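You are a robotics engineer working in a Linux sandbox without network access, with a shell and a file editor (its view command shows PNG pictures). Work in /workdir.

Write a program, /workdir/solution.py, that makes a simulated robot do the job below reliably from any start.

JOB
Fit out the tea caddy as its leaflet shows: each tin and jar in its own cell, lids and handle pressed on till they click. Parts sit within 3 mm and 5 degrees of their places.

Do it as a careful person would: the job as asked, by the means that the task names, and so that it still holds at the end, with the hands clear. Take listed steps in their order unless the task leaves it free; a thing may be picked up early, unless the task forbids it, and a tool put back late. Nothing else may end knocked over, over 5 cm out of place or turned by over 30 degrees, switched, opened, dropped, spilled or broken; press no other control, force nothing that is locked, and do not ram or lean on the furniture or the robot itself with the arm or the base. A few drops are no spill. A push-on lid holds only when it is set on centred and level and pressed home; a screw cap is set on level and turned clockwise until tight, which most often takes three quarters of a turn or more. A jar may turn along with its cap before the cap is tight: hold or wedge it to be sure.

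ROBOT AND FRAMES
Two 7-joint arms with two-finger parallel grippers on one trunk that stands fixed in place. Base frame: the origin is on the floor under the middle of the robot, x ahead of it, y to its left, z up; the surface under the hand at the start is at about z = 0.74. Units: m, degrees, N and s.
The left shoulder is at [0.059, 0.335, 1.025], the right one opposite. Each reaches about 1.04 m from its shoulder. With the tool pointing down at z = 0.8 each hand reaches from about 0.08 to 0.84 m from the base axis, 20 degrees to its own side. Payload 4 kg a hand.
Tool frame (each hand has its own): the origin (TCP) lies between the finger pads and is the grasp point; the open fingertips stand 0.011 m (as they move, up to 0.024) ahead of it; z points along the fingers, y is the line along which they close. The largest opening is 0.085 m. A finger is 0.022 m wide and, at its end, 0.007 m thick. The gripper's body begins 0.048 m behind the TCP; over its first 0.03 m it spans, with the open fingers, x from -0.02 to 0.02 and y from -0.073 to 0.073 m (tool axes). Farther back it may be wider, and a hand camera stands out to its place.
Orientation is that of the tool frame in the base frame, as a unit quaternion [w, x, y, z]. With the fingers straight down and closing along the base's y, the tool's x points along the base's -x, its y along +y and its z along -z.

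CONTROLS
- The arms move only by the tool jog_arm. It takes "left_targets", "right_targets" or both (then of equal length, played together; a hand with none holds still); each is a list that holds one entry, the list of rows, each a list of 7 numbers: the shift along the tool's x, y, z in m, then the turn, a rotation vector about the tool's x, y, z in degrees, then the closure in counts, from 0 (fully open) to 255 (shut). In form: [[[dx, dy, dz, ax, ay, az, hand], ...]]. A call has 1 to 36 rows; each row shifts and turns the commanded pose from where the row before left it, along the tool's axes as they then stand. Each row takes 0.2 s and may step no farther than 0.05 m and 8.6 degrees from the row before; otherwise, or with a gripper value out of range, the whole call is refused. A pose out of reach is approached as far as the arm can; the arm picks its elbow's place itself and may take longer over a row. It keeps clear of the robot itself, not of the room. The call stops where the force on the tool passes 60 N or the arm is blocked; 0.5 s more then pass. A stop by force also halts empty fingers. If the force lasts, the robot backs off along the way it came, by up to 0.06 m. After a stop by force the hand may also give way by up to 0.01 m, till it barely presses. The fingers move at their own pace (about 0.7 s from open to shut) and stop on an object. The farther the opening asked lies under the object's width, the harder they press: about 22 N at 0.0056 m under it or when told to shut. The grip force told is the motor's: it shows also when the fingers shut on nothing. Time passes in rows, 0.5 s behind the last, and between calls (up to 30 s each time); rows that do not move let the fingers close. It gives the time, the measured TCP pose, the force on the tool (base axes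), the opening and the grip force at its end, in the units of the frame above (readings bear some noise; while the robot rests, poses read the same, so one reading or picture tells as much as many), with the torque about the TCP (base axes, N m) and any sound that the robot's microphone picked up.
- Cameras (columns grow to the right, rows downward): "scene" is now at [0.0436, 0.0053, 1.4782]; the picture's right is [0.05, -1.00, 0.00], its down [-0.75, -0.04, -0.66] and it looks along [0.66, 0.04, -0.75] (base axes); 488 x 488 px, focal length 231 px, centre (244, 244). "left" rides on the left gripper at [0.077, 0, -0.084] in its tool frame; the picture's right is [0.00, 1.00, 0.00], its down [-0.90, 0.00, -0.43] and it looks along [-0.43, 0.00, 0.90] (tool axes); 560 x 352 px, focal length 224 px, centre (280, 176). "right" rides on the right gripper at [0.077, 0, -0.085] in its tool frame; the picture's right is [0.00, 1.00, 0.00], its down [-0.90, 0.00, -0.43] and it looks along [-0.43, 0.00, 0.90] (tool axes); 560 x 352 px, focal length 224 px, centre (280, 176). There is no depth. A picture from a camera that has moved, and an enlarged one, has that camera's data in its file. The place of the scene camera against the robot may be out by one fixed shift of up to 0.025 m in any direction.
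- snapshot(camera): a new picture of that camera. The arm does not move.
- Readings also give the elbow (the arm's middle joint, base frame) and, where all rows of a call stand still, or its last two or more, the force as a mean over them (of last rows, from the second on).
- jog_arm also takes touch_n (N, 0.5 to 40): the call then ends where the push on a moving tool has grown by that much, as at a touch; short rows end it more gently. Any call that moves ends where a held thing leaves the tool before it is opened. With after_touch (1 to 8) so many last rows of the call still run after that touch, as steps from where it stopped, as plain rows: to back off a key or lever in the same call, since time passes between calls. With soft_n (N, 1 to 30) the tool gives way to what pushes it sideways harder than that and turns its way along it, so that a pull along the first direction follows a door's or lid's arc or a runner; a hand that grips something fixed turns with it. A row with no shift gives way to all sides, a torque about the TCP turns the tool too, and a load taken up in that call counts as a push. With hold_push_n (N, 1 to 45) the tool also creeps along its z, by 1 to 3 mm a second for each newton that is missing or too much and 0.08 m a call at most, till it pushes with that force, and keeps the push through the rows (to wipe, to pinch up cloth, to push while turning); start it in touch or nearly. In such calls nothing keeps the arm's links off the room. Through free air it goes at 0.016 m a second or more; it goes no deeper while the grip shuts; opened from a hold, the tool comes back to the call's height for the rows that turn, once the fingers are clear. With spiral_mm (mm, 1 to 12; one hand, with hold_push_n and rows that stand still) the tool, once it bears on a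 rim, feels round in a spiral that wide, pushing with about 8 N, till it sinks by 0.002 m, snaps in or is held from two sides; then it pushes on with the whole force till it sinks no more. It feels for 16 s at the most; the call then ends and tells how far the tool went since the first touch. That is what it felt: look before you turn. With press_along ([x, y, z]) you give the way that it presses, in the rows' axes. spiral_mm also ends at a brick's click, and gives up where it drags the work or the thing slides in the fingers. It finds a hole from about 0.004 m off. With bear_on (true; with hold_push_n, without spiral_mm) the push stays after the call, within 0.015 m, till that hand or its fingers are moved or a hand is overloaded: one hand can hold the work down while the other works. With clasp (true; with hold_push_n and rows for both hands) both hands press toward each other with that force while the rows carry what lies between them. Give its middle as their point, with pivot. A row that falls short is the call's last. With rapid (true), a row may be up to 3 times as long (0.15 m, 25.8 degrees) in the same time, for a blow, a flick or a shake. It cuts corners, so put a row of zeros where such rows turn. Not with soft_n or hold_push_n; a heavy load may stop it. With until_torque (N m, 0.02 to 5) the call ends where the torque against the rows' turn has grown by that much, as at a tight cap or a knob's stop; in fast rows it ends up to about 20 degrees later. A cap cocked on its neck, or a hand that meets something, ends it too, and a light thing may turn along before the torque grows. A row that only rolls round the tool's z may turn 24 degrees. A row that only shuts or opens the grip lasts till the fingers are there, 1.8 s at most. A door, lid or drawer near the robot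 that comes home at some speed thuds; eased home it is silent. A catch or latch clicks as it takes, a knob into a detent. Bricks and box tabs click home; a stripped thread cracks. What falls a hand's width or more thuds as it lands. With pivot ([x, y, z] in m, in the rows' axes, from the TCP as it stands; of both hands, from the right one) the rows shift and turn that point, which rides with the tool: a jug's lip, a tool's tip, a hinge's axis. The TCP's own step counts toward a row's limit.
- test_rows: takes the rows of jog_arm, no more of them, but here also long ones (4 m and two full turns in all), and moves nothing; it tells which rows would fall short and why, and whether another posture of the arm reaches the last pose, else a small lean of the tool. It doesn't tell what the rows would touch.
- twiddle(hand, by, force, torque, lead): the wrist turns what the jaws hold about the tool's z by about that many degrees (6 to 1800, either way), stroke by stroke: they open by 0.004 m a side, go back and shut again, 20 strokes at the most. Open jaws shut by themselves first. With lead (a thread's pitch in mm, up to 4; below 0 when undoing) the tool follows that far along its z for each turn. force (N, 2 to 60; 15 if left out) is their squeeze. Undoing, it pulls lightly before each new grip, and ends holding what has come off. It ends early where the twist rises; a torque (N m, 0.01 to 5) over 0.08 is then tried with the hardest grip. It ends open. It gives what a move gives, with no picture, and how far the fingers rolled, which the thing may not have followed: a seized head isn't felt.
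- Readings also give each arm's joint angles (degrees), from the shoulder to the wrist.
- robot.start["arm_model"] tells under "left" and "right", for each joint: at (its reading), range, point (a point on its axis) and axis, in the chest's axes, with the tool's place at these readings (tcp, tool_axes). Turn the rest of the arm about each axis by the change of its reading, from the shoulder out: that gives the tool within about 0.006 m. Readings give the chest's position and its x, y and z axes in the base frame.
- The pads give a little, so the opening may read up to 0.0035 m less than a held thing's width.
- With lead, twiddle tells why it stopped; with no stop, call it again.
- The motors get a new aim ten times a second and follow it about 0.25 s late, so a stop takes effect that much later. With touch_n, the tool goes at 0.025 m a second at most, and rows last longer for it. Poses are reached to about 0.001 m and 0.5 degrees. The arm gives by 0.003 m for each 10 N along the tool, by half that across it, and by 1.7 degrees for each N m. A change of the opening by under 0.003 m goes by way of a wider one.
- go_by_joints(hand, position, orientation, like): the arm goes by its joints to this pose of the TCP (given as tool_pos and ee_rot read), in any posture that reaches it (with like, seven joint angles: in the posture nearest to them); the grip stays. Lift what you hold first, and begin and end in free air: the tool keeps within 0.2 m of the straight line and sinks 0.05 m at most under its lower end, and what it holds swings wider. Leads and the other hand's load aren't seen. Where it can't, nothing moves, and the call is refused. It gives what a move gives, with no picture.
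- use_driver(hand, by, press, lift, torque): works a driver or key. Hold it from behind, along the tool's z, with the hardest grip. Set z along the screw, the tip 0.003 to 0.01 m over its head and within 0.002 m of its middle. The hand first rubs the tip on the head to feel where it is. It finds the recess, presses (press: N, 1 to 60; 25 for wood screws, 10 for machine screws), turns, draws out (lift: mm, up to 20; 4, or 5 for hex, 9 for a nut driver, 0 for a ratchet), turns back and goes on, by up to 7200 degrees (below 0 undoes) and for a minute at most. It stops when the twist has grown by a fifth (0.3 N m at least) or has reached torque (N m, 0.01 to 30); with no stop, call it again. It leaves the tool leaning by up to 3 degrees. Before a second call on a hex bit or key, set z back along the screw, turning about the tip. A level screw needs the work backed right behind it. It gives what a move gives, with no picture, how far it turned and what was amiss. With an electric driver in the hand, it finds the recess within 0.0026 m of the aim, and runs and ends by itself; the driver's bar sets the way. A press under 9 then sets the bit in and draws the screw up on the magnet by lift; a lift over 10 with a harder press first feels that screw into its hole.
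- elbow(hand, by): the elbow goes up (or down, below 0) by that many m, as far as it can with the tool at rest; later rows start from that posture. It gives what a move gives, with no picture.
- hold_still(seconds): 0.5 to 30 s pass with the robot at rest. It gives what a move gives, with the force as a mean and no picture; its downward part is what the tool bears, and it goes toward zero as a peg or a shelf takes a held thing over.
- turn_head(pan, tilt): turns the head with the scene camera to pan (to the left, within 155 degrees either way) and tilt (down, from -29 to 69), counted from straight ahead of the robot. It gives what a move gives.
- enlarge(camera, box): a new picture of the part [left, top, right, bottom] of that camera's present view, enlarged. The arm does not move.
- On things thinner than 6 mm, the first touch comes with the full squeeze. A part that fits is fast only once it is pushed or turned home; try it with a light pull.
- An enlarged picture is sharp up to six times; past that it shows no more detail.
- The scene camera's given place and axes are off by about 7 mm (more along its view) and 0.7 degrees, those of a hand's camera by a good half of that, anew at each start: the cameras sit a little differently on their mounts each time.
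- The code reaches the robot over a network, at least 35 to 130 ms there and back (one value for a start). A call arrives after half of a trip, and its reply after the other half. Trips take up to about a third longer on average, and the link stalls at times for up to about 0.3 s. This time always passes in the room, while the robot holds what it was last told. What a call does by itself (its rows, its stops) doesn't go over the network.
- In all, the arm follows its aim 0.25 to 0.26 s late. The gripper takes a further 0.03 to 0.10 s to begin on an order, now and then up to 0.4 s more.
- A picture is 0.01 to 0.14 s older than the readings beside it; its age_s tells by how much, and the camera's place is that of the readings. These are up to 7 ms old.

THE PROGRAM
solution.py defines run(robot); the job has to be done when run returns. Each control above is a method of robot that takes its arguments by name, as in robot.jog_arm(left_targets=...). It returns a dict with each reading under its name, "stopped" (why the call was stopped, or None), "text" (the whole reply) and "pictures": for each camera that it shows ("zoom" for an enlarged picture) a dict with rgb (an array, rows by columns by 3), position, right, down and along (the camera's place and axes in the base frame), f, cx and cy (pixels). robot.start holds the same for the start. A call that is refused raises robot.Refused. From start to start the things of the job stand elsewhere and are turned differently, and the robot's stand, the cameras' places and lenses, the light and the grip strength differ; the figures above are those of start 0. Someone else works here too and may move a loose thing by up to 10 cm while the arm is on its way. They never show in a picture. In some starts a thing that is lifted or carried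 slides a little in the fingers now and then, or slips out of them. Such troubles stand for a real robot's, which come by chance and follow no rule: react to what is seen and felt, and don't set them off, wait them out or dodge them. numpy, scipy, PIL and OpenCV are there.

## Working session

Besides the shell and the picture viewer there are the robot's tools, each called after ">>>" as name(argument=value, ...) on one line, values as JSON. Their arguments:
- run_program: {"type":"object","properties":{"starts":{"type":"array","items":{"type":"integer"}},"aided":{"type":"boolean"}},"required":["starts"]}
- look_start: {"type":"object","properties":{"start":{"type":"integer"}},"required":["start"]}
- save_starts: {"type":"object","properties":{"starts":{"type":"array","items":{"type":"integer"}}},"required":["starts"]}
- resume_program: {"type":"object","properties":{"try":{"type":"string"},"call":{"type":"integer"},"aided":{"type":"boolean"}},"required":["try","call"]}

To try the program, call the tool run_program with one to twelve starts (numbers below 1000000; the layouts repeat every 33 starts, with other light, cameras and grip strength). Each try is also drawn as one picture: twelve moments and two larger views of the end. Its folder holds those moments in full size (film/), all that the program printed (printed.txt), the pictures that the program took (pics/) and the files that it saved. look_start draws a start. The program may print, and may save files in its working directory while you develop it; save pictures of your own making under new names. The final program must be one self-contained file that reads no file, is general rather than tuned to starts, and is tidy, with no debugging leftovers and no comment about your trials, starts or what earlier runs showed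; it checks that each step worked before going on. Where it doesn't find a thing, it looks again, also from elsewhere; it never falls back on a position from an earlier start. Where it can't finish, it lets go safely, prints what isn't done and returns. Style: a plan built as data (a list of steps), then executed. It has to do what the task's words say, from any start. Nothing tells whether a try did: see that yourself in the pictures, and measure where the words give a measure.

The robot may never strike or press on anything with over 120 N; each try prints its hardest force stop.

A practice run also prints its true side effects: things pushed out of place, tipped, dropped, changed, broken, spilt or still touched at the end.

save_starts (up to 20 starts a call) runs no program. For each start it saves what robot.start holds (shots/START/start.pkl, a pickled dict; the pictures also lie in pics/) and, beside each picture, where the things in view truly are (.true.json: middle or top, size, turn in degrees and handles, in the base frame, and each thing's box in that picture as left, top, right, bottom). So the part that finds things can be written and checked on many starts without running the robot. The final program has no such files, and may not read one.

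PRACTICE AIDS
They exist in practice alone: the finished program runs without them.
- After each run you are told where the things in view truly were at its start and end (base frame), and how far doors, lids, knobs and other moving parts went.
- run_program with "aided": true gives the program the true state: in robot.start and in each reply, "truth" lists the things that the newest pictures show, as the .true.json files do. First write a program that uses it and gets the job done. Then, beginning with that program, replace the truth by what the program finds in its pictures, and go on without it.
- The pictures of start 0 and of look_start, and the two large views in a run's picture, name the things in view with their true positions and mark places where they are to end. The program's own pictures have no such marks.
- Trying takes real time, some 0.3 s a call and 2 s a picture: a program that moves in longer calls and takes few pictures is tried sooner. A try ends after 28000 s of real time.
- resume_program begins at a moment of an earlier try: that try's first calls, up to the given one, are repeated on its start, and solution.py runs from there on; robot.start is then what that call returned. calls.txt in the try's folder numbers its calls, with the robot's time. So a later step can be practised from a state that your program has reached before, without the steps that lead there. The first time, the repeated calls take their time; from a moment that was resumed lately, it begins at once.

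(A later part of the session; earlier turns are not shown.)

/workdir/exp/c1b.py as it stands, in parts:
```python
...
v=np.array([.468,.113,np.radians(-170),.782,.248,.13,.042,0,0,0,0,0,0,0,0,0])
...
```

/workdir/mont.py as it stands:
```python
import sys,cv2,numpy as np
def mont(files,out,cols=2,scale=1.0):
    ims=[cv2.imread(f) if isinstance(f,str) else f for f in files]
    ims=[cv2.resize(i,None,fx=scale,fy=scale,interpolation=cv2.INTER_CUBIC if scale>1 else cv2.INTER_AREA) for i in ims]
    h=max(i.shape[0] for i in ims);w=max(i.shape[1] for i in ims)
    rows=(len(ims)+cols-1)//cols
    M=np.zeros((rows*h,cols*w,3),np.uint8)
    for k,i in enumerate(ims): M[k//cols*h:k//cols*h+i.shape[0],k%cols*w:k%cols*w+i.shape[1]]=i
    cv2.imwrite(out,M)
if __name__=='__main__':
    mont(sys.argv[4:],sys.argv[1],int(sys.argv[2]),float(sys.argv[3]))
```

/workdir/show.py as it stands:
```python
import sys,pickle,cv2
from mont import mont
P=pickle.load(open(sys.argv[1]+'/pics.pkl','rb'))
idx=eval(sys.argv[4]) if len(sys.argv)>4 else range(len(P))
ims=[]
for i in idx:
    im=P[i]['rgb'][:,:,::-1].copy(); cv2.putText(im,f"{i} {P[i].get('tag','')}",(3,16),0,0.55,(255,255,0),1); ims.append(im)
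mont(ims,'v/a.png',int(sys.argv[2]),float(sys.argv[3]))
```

View /workdir/v/a.png

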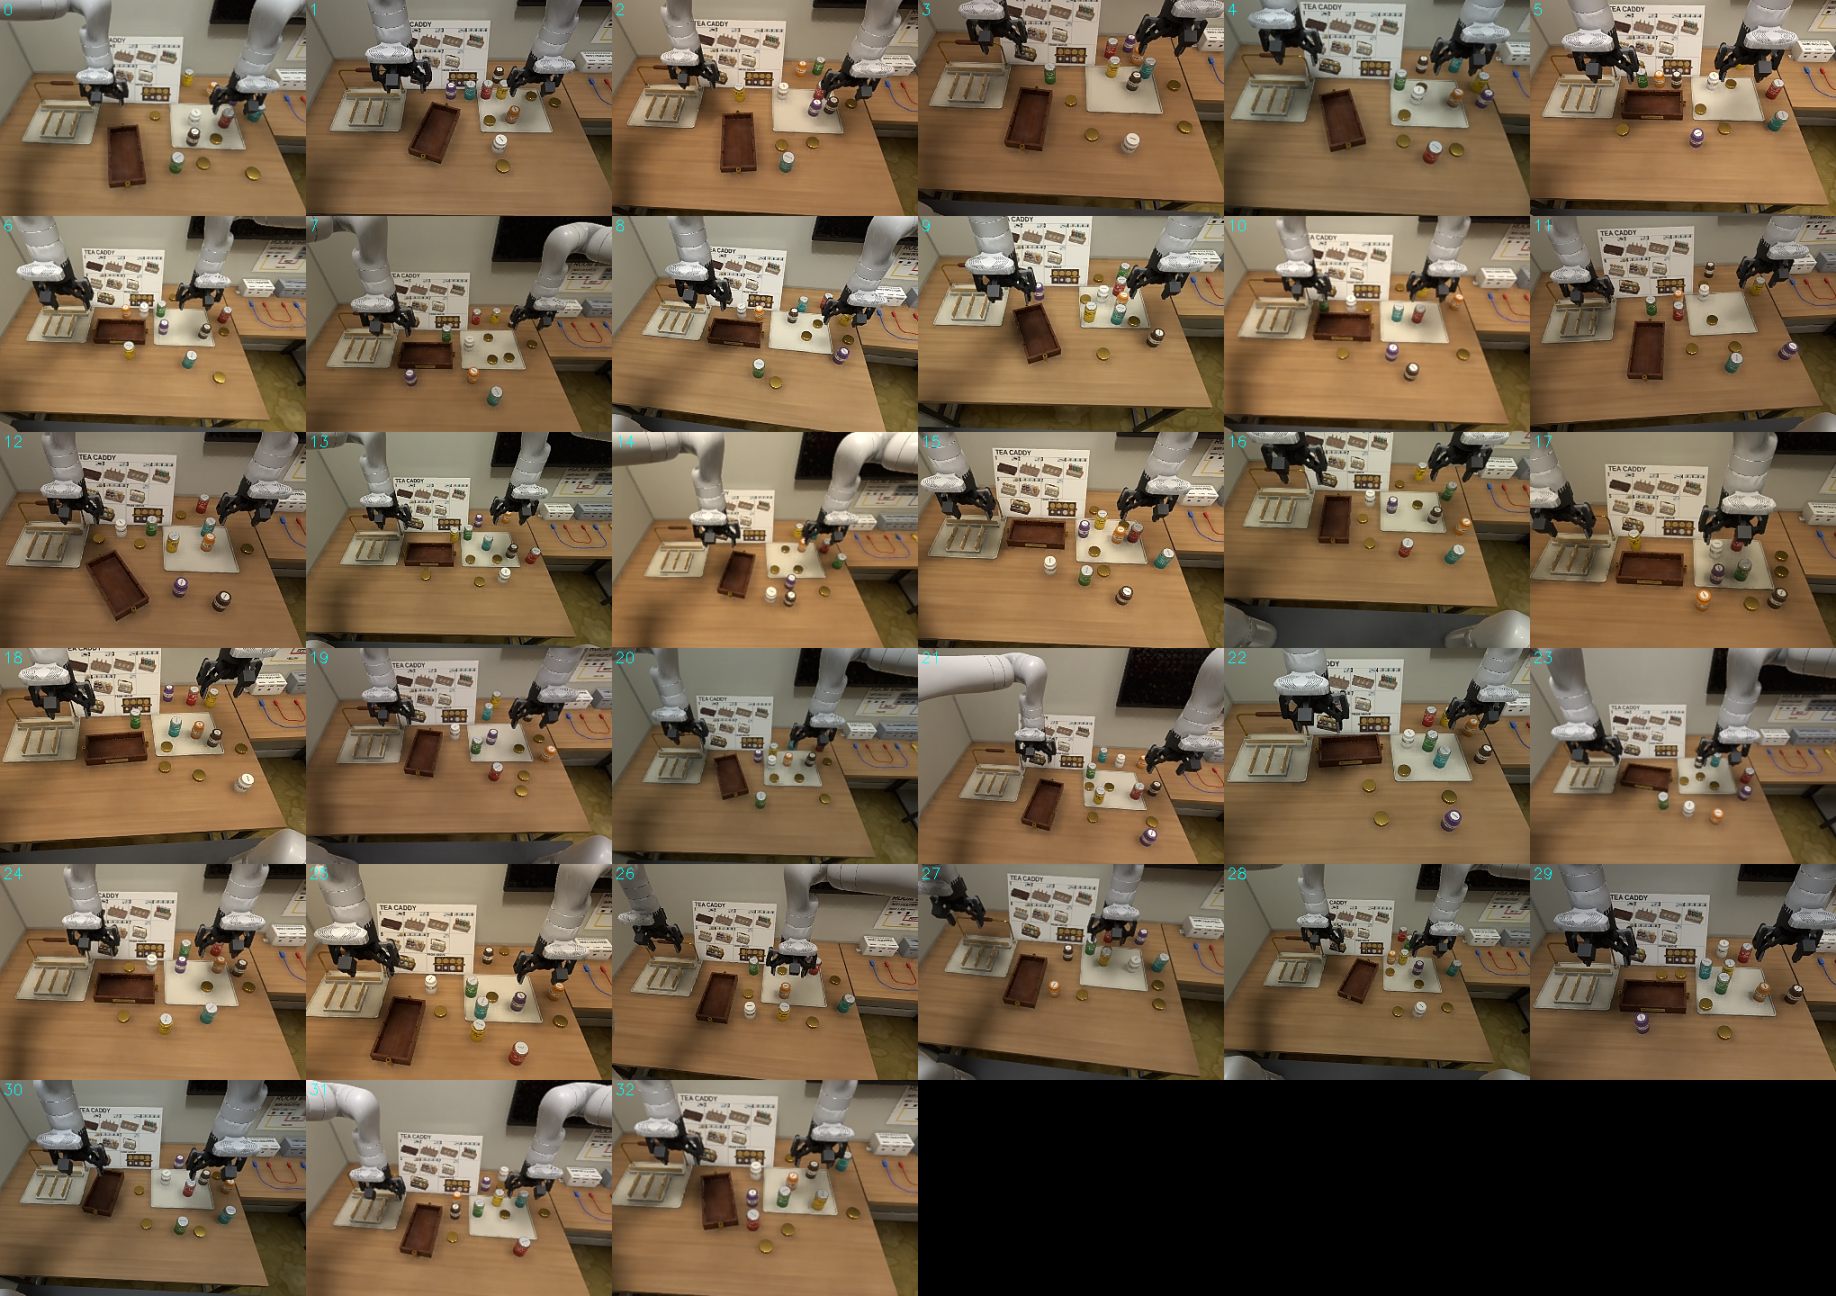

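```bash
cd /workdir && python3 show.py runs/011_start0 3 1.0 "range(12,18)"; cat exp/e7.py; tail -5 runs/011_start0/calls.txt; cat exp/m3.py
```

```text
def run(robot):
    sh={'r':robot.hold_still(seconds=.5)}; L=Arm(robot,'left',sh); R=Arm(robot,'right',sh)
    C=upright([0.468,0.1125,0.74],-170.23)
    L.grip(170); L.move(shifted(L.aim,UP*.12)); L.move(pose([0.45,0.45,1.0],tool_axes(-90)))
    hd=-170.23+180
    def cyl(xy,top,depth,w,T,tag,rim,press=None):
        G=pose([*xy,top-depth+.02],tool_axes(hd)); R.closure=w
        R.move(shifted(G,UP*.15)); R.move(shifted(G,UP*.06)); R.zoom([*xy,top],0.05,tag); R.move(G,0.02,touch_n=5); R.grip(255)
        O=inv(R.pose)@upright([*xy,top]); O[1,3]=0; O[:3,:3]=inv(tool_axes(hd))
        if R.move(shifted(G,UP*.13),0.02): return
        R.zoom(apply(R.pose,[0,0,.025]),.05,'held')
        T=upright(T)@inv(O)
        R.move(shifted(T,UP*.1)); R.move(shifted(T,UP*(rim+.01)),.02); R.pic(); R.move(shifted(T,-UP*.01),.004,touch_n=5)
        if press:
            for i in range(5):
                R.move(shifted(R.aim,-UP*.002),.001,tag='press')
                if any('sound' in k or 'heard' in k for k in sh['r']): break
        R.grip(w); R.move(shifted(T,UP*.06),.02); R.zoom(apply(T,O[:3,3]),.05,'after'); R.move(shifted(T,UP*.12))
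    cell=apply(C,[-.0295,.0295,.094])
    cyl([0.425,-0.081],0.824,0.028,50,cell,'tin',.04)
    cyl([0.446,-0.188],0.756,0.012,50,cell+UP*.002,'lid',.02,True)
    cyl([0.546,-0.156],0.817,0.012,80,apply(C,[-.0885,-.0295,.082]),'jar',.04)
    R.move(view([0.468,0.1122,0.85],55,60,0.45))
    G=pose([0.74,0.41,0.8805],tool_axes(-90,0,20)); L.closure=110
    L.move(G@pose([0,0,-.1])); L.move(G@pose([0,0,-.05])); L.pic(tag='handle'); L.move(G@pose([0,0,-.008]),.01,touch_n=5); L.grip(255)
    O=inv(L.pose)@upright([.74,.41,.8805],-90); O[1,3]=0
    L.move(shifted(L.aim,UP*.05),.005); L.pic()
    T=C@upright([0,0,.2],180)@inv(O)
    L.move(shifted(T,UP*.06)); L.move(T,.02); L.pic(); R.pic(); R.zoom(apply(C,[.131,0,.06]),.05); R.zoom(apply(C,[-.131,0,.06]),.05)
123 206.8 s jog_arm
124 206.9 s snapshot
125 207.0 s snapshot
126 207.1 s enlarge
127 207.2 s enlarge
from fit0 import *
P=pickle.load(open('../runs/008_start0/pics.pkl','rb'))
ims=[]
for i in (0,1,2,3):
    p=P[i]; from scipy.spatial.transform import Rotation as R
    pos,q=p['other']['left']; Rm=R.from_quat([q[1],q[2],q[3],q[0]]).as_matrix()
    ex=Rm[:,0] if i==0 else Rm[:,1]
    im=rect(p,np.zeros(6),np.array(pos)-Rm[:,2]*.07,ex,-Rm[:,2],.2,.22,.0005)
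    im=((im/255.)**.55*255).astype(np.uint8)
    for k in range(-10,11,2):
        cv2.line(im,(200+k*20,0),(200+k*20,440),(0,255,255) if k==0 else (0,160,0),1)
    for k in range(-4,19,2):
        y=360-k*20; cv2.line(im,(0,y),(400,y),(0,255,255) if k==0 else (0,160,0),1); cv2.putText(im,str(k*10),(2,y-2),0,.4,(0,0,255))
    ims.append(im)
cv2.imwrite('../v/a.png',np.hstack(ims))
```

View /workdir/v/a.png

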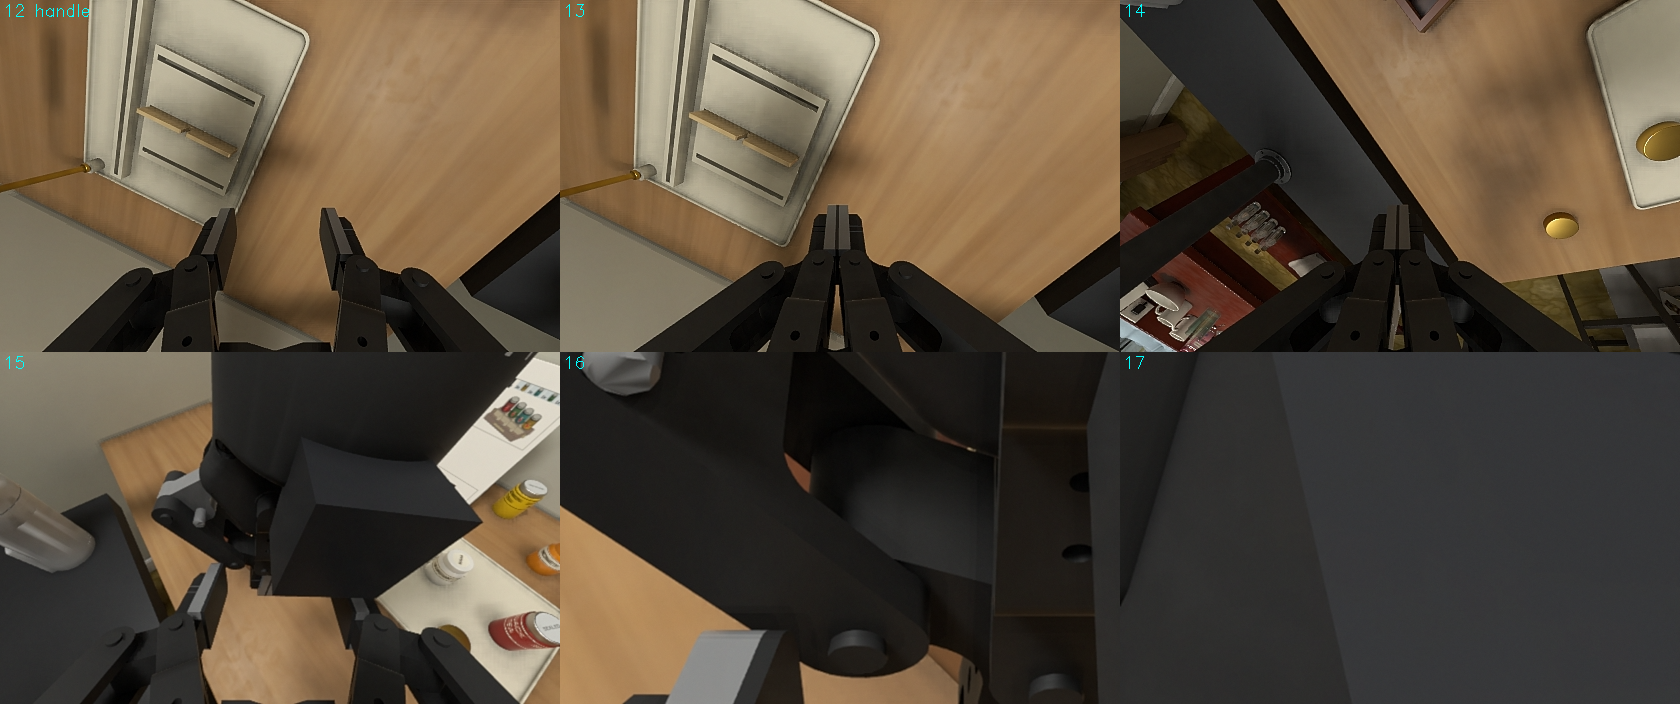

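```bash
cd /workdir && cat exp/c1b.py exp/fit0.py; cat runs/011_start0/log.txt | tail -22 | cut -c1-220; python3 - <<'E'
import pickle
p=pickle.load(open('shots/0/start.pkl','rb'))
print({k:(v if k!='rgb' else v.shape) for k,v in p['pictures']['left'].items()})
E
```

```text
from fit0 import *
P=pickle.load(open('../runs/005_start0/pics.pkl','rb'))[:16]
def model(q,signs):
    x,y,yaw,zt,L,W,H=q; L=.248; R=Rot.from_euler('z',yaw).as_matrix(); pts=[];out=[];tan=[]
    for k,(nx,ny) in enumerate([(1,0),(-1,0),(0,1),(0,-1)]):
        s=np.linspace(-.92,.92,30); s=s[abs(s)>.3] if nx else s
        X=np.stack([np.full_like(s,nx*L/2) if nx else s*L/2, s*W/2 if nx else np.full_like(s,ny*W/2), np.full_like(s,zt-(H if signs[k] else 0))],1)
        pts.append(X@R.T+[x,y,0]); out.append(np.tile(R@[nx,ny,0],(len(s),1))); tan.append(np.tile(R@[-ny,nx,0],(len(s),1)))
    return np.vstack(pts),np.vstack(out),np.vstack(tan)
v=np.array([.468,.113,np.radians(-170),.782,.248,.13,.042,0,0,0,0,0,0,0,0,0])
for it,rng in enumerate([14,8,4,3,2,2]):
    obs=[]
    for p in P:
        c=v[7:15]; o,_=cam(p,c); R=Rot.from_euler('z',v[2]).as_matrix(); l=R.T@(o-[v[0],v[1],0])
        sg=[l[0]>v[4]/2,l[0]<-v[4]/2,l[1]>v[5]/2,l[1]<-v[5]/2]
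        X,O,T=model(v[:7],sg); u=proj(p,X,c); t=proj(p,X+T*1e-3,c)-u; t/=np.linalg.norm(t,axis=1)[:,None]; n=np.stack([t[:,1],-t[:,0]],1)
        n*=np.sign(((proj(p,X+O*1e-3,c)-u)*n).sum(1))[:,None]
        off,ok=match(p,u,n,rng); obs.append((p,sg,u+off[:,None]*n,n,ok))
    v[4]=.248
    def res(v,sep=False):
        r=[(((proj(p,model(v[:7],sg)[0],v[7:15])-m)*n).sum(1)+v[15])[ok] for p,sg,m,n,ok in obs]
        return r if sep else np.concatenate(r+[v[13:15]*1e5,[v[4]-.248]])
    s=least_squares(res,v,loss='cauchy',f_scale=max(.3,rng/8),x_scale='jac'); v=s.x
    print(np.round(v[:7],4),np.degrees(v[2]).round(2),np.round(v[7:10]*1e3,2),np.degrees(v[10:13]).round(2),v[13:].round(4),np.median(abs(s.fun)).round(3))
print([np.median(abs(r)).round(2) for r in res(v,True)])
np.save('c1.npy',v)
R=Rot.from_euler('z',v[2]).as_matrix()
ims=[rect(P[i],v[7:15],[v[0],v[1],v[3]],R[:,0],R[:,1],.3,.15,.0002) for i in (9,11)]
cv2.imwrite('../v/a.png',(np.vstack(ims)/255.)**.7*255)
import numpy as np, cv2, pickle
from scipy.spatial.transform import Rotation as Rot
from scipy.optimize import least_squares
def cam(p,c=np.zeros(6)):
    R=np.stack([p['right'],p['down'],p['along']],1); U,_,V=np.linalg.svd(R); R=U@V
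    return p['position']+R@c[:3], R@Rot.from_rotvec(c[3:6]).as_matrix()
def proj(p,X,c=np.zeros(6)):
    o,R=cam(p,c); d=(X-o)@R; xy=d[...,:2]/d[...,2:]
    if len(c)>6: xy=xy*(1+c[6]+c[7]*(xy**2).sum(-1,keepdims=True))
    return xy*p['f']+[p['cx']-.5,p['cy']-.5]
def rect(p,c,o,ex,ey,w,h,res):
    xs=(np.arange(int(w/res))+.5)*res-w/2; ys=(np.arange(int(h/res))+.5)*res-h/2
    X=np.array(o)+xs[None,:,None]*np.array(ex)-ys[:,None,None]*np.array(ey)
    u=proj(p,X,c).astype(np.float32)
    return cv2.remap(p['rgb'],u[...,0],u[...,1],cv2.INTER_CUBIC)[:,:,::-1].copy()
def match(p,u,n,rng):
    im=p['rgb'].astype(np.float32); s=np.arange(-rng-1,rng+1.01,.5); t=np.stack([-n[:,1],n[:,0]],1)
    pr=0
    for k in (-1.5,0,1.5):
        q=(u[:,None]+s[None,:,None]*n[:,None]+k*t[:,None]).astype(np.float32); pr=pr+cv2.remap(im,q[...,0],q[...,1],cv2.INTER_LINEAR)/3
    g=(pr[:,3:]-pr[:,:-3]).mean(2); sc=(s[3:]+s[:-3])/2
    i=np.clip(g.argmax(1),1,g.shape[1]-2); r=np.arange(len(u)); a,b,cc=g[r,i-1],g[r,i],g[r,i+1]
    off=sc[i]+.5*np.clip(.5*(a-cc)/np.minimum(a-2*b+cc,-1e-6),-1,1)
    H,W=im.shape[:2]; ok=(u[:,0]>4)&(u[:,0]<W-5)&(u[:,1]>4)&(u[:,1]<H-5)&(b>12)
    return off,ok
r grip [0.502  0.0884 0.837 ] e [ 0.8 -0.8  8.4] [ 0.4 -0.3  0.1] F [0.1, -0.6, -0.6] w 0.0681  
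r  [0.502  0.0884 0.9051] e [ 1.  -1.6  0.4] [-0.1  0.1  0.1] F [-0.2, -1.0, -0.2] w 0.0681  
r  [0.502  0.0884 0.9651] e [ 0.  -0.2 -0.9] [-0.1  0.1  0.1] F [0.3, -0.9, -1.3] w 0.0681  
r  [ 0.546 -0.156  0.975] e [ 1.  -0.2 -1.4] [ 0.1  0.1 -0. ] F [0.0, 0.9, 0.8] w 0.0582  
r  [ 0.546 -0.156  0.885] e [ 0.5  1.9 -1.3] [-0.1  0.2 -0. ] F [-0.7, 0.5, -0.6] w 0.0582  
r  [ 0.546 -0.156  0.825] e [ 0.  -0.5 -1.5] [-0.1  0.1 -0. ] F [-0.5, -0.4, 0.5] w 0.0582  
r grip [ 0.546 -0.156  0.825] e [-0.1  0.2 -1. ] [-0.   0.1 -0. ] F [0.7, -0.6, -0.7] w 0.0425  
r  [ 0.546 -0.156  0.955] e [ 0.4 -0.5  0.7] [-0.1  0.1 -0. ] F [-0.4, 0.0, -1.5] w 0.0425  
r  [0.5501 0.1566 0.929 ] e [ 1.  -1.  -1.2] [-0.1  0.2 -0. ] F [0.3, 0.0, -1.2] w 0.0425  
r  [0.5501 0.1566 0.879 ] e [ 1.  -1.4 -1.2] [-0.   0.1 -0. ] F [0.0, 0.2, -1.3] w 0.0425  
r  [0.5501 0.1566 0.819 ] e [ 0.8 -0.9 10. ] [-0.   0.1  0.1] F [0.0, 0.1, -0.3] w 0.0425 d): the force on the tool changed by as mu 
r grip [0.5501 0.1566 0.8291] e [ 0.8 -0.9  0. ] [-0.   0.1  0.1] F [-0.5, -0.1, -0.9] w 0.0582  
r  [0.5501 0.1566 0.889 ] e [ 1.3 -2.2 -1.8] [-0.   0.1 -0. ] F [0.4, 0.2, -1.1] w 0.0582  
r  [0.5501 0.1566 0.949 ] e [ 1.5 -1.9 -2.3] [-0.1 -0.  -0. ] F [-0.2, -0.7, -1.3] w 0.0582  
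r  [ 0.3131 -0.109   1.0729] e [ 8.9 11.1 -4.4] [-1.1  2.5 -1.2] F [0.4, 0.4, 0.0] w 0.0582  {'right hand out of reach, approached as far as the arm can': 'row 14 (row 14: joint 4 at its end (1 is at the shoulder); short
l  [0.7058 0.41   0.9745] e [-245.8  -38.4    4.5] [-4.8  8.8 23.3] F [-0.3, 0.0, 0.3] w 0.0488  {'left hand out of reach, approached as far as the arm can': 'row 1 (row 1: joint 6, 7 at its end (1 is at the shoulder); s
l  [0.7229 0.41   0.9275] e [-253.9  -37.2    1.7] [-4.7  8.7 23.3] F [-0.1, -0.3, 0.0] w 0.0488  
l  [0.7373 0.41   0.888 ] e [-2.594e+02 -3.730e+01  2.000e-01] [-4.9  8.7 23.3] F [0.3, 0.0, 0.2] w 0.0488  
l grip [0.7373 0.41   0.888 ] e [-259.3  -37.4    0.9] [-4.8  8.7 23.9] F [-0.5, 0.0, -0.6] w 0.0  
l  [0.7373 0.41   0.938 ] e [-257.9  -36.1  -31.7] [-4.8  8.7 23.9] F [0.3, -0.3, -0.1] w 0.0  {'left hand out of reach, approached as far as the arm can': 'row 5 (row 5: joint 6, 7 at its end (1 is at the shoulder); sho
l  [0.4114 0.0614 1.0539] e [ -71.3 -123.6   35.4] [-4.5  8.4 23.9] F [-0.4, -1.2, 1.0] w 0.0  
l  [0.4114 0.0614 0.9939] e [ -77.6 -129.1   35. ] [-4.3  8.6 23.7] F [2.1, 2.5, -1.1] w 0.0  
{'position': array([0.4417, 0.1629, 1.0734]), 'right': array([-0.001 ,  1.    , -0.0011]), 'down': array([0.903 , 0.0014, 0.4297]), 'along': array([ 4.297e-01, -6.000e-04, -9.030e-01]), 'f': 224.1, 'cx': 280.0, 'cy': 176.0, 'age_s': 0.022, 'rgb': (352, 560, 3)}
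```

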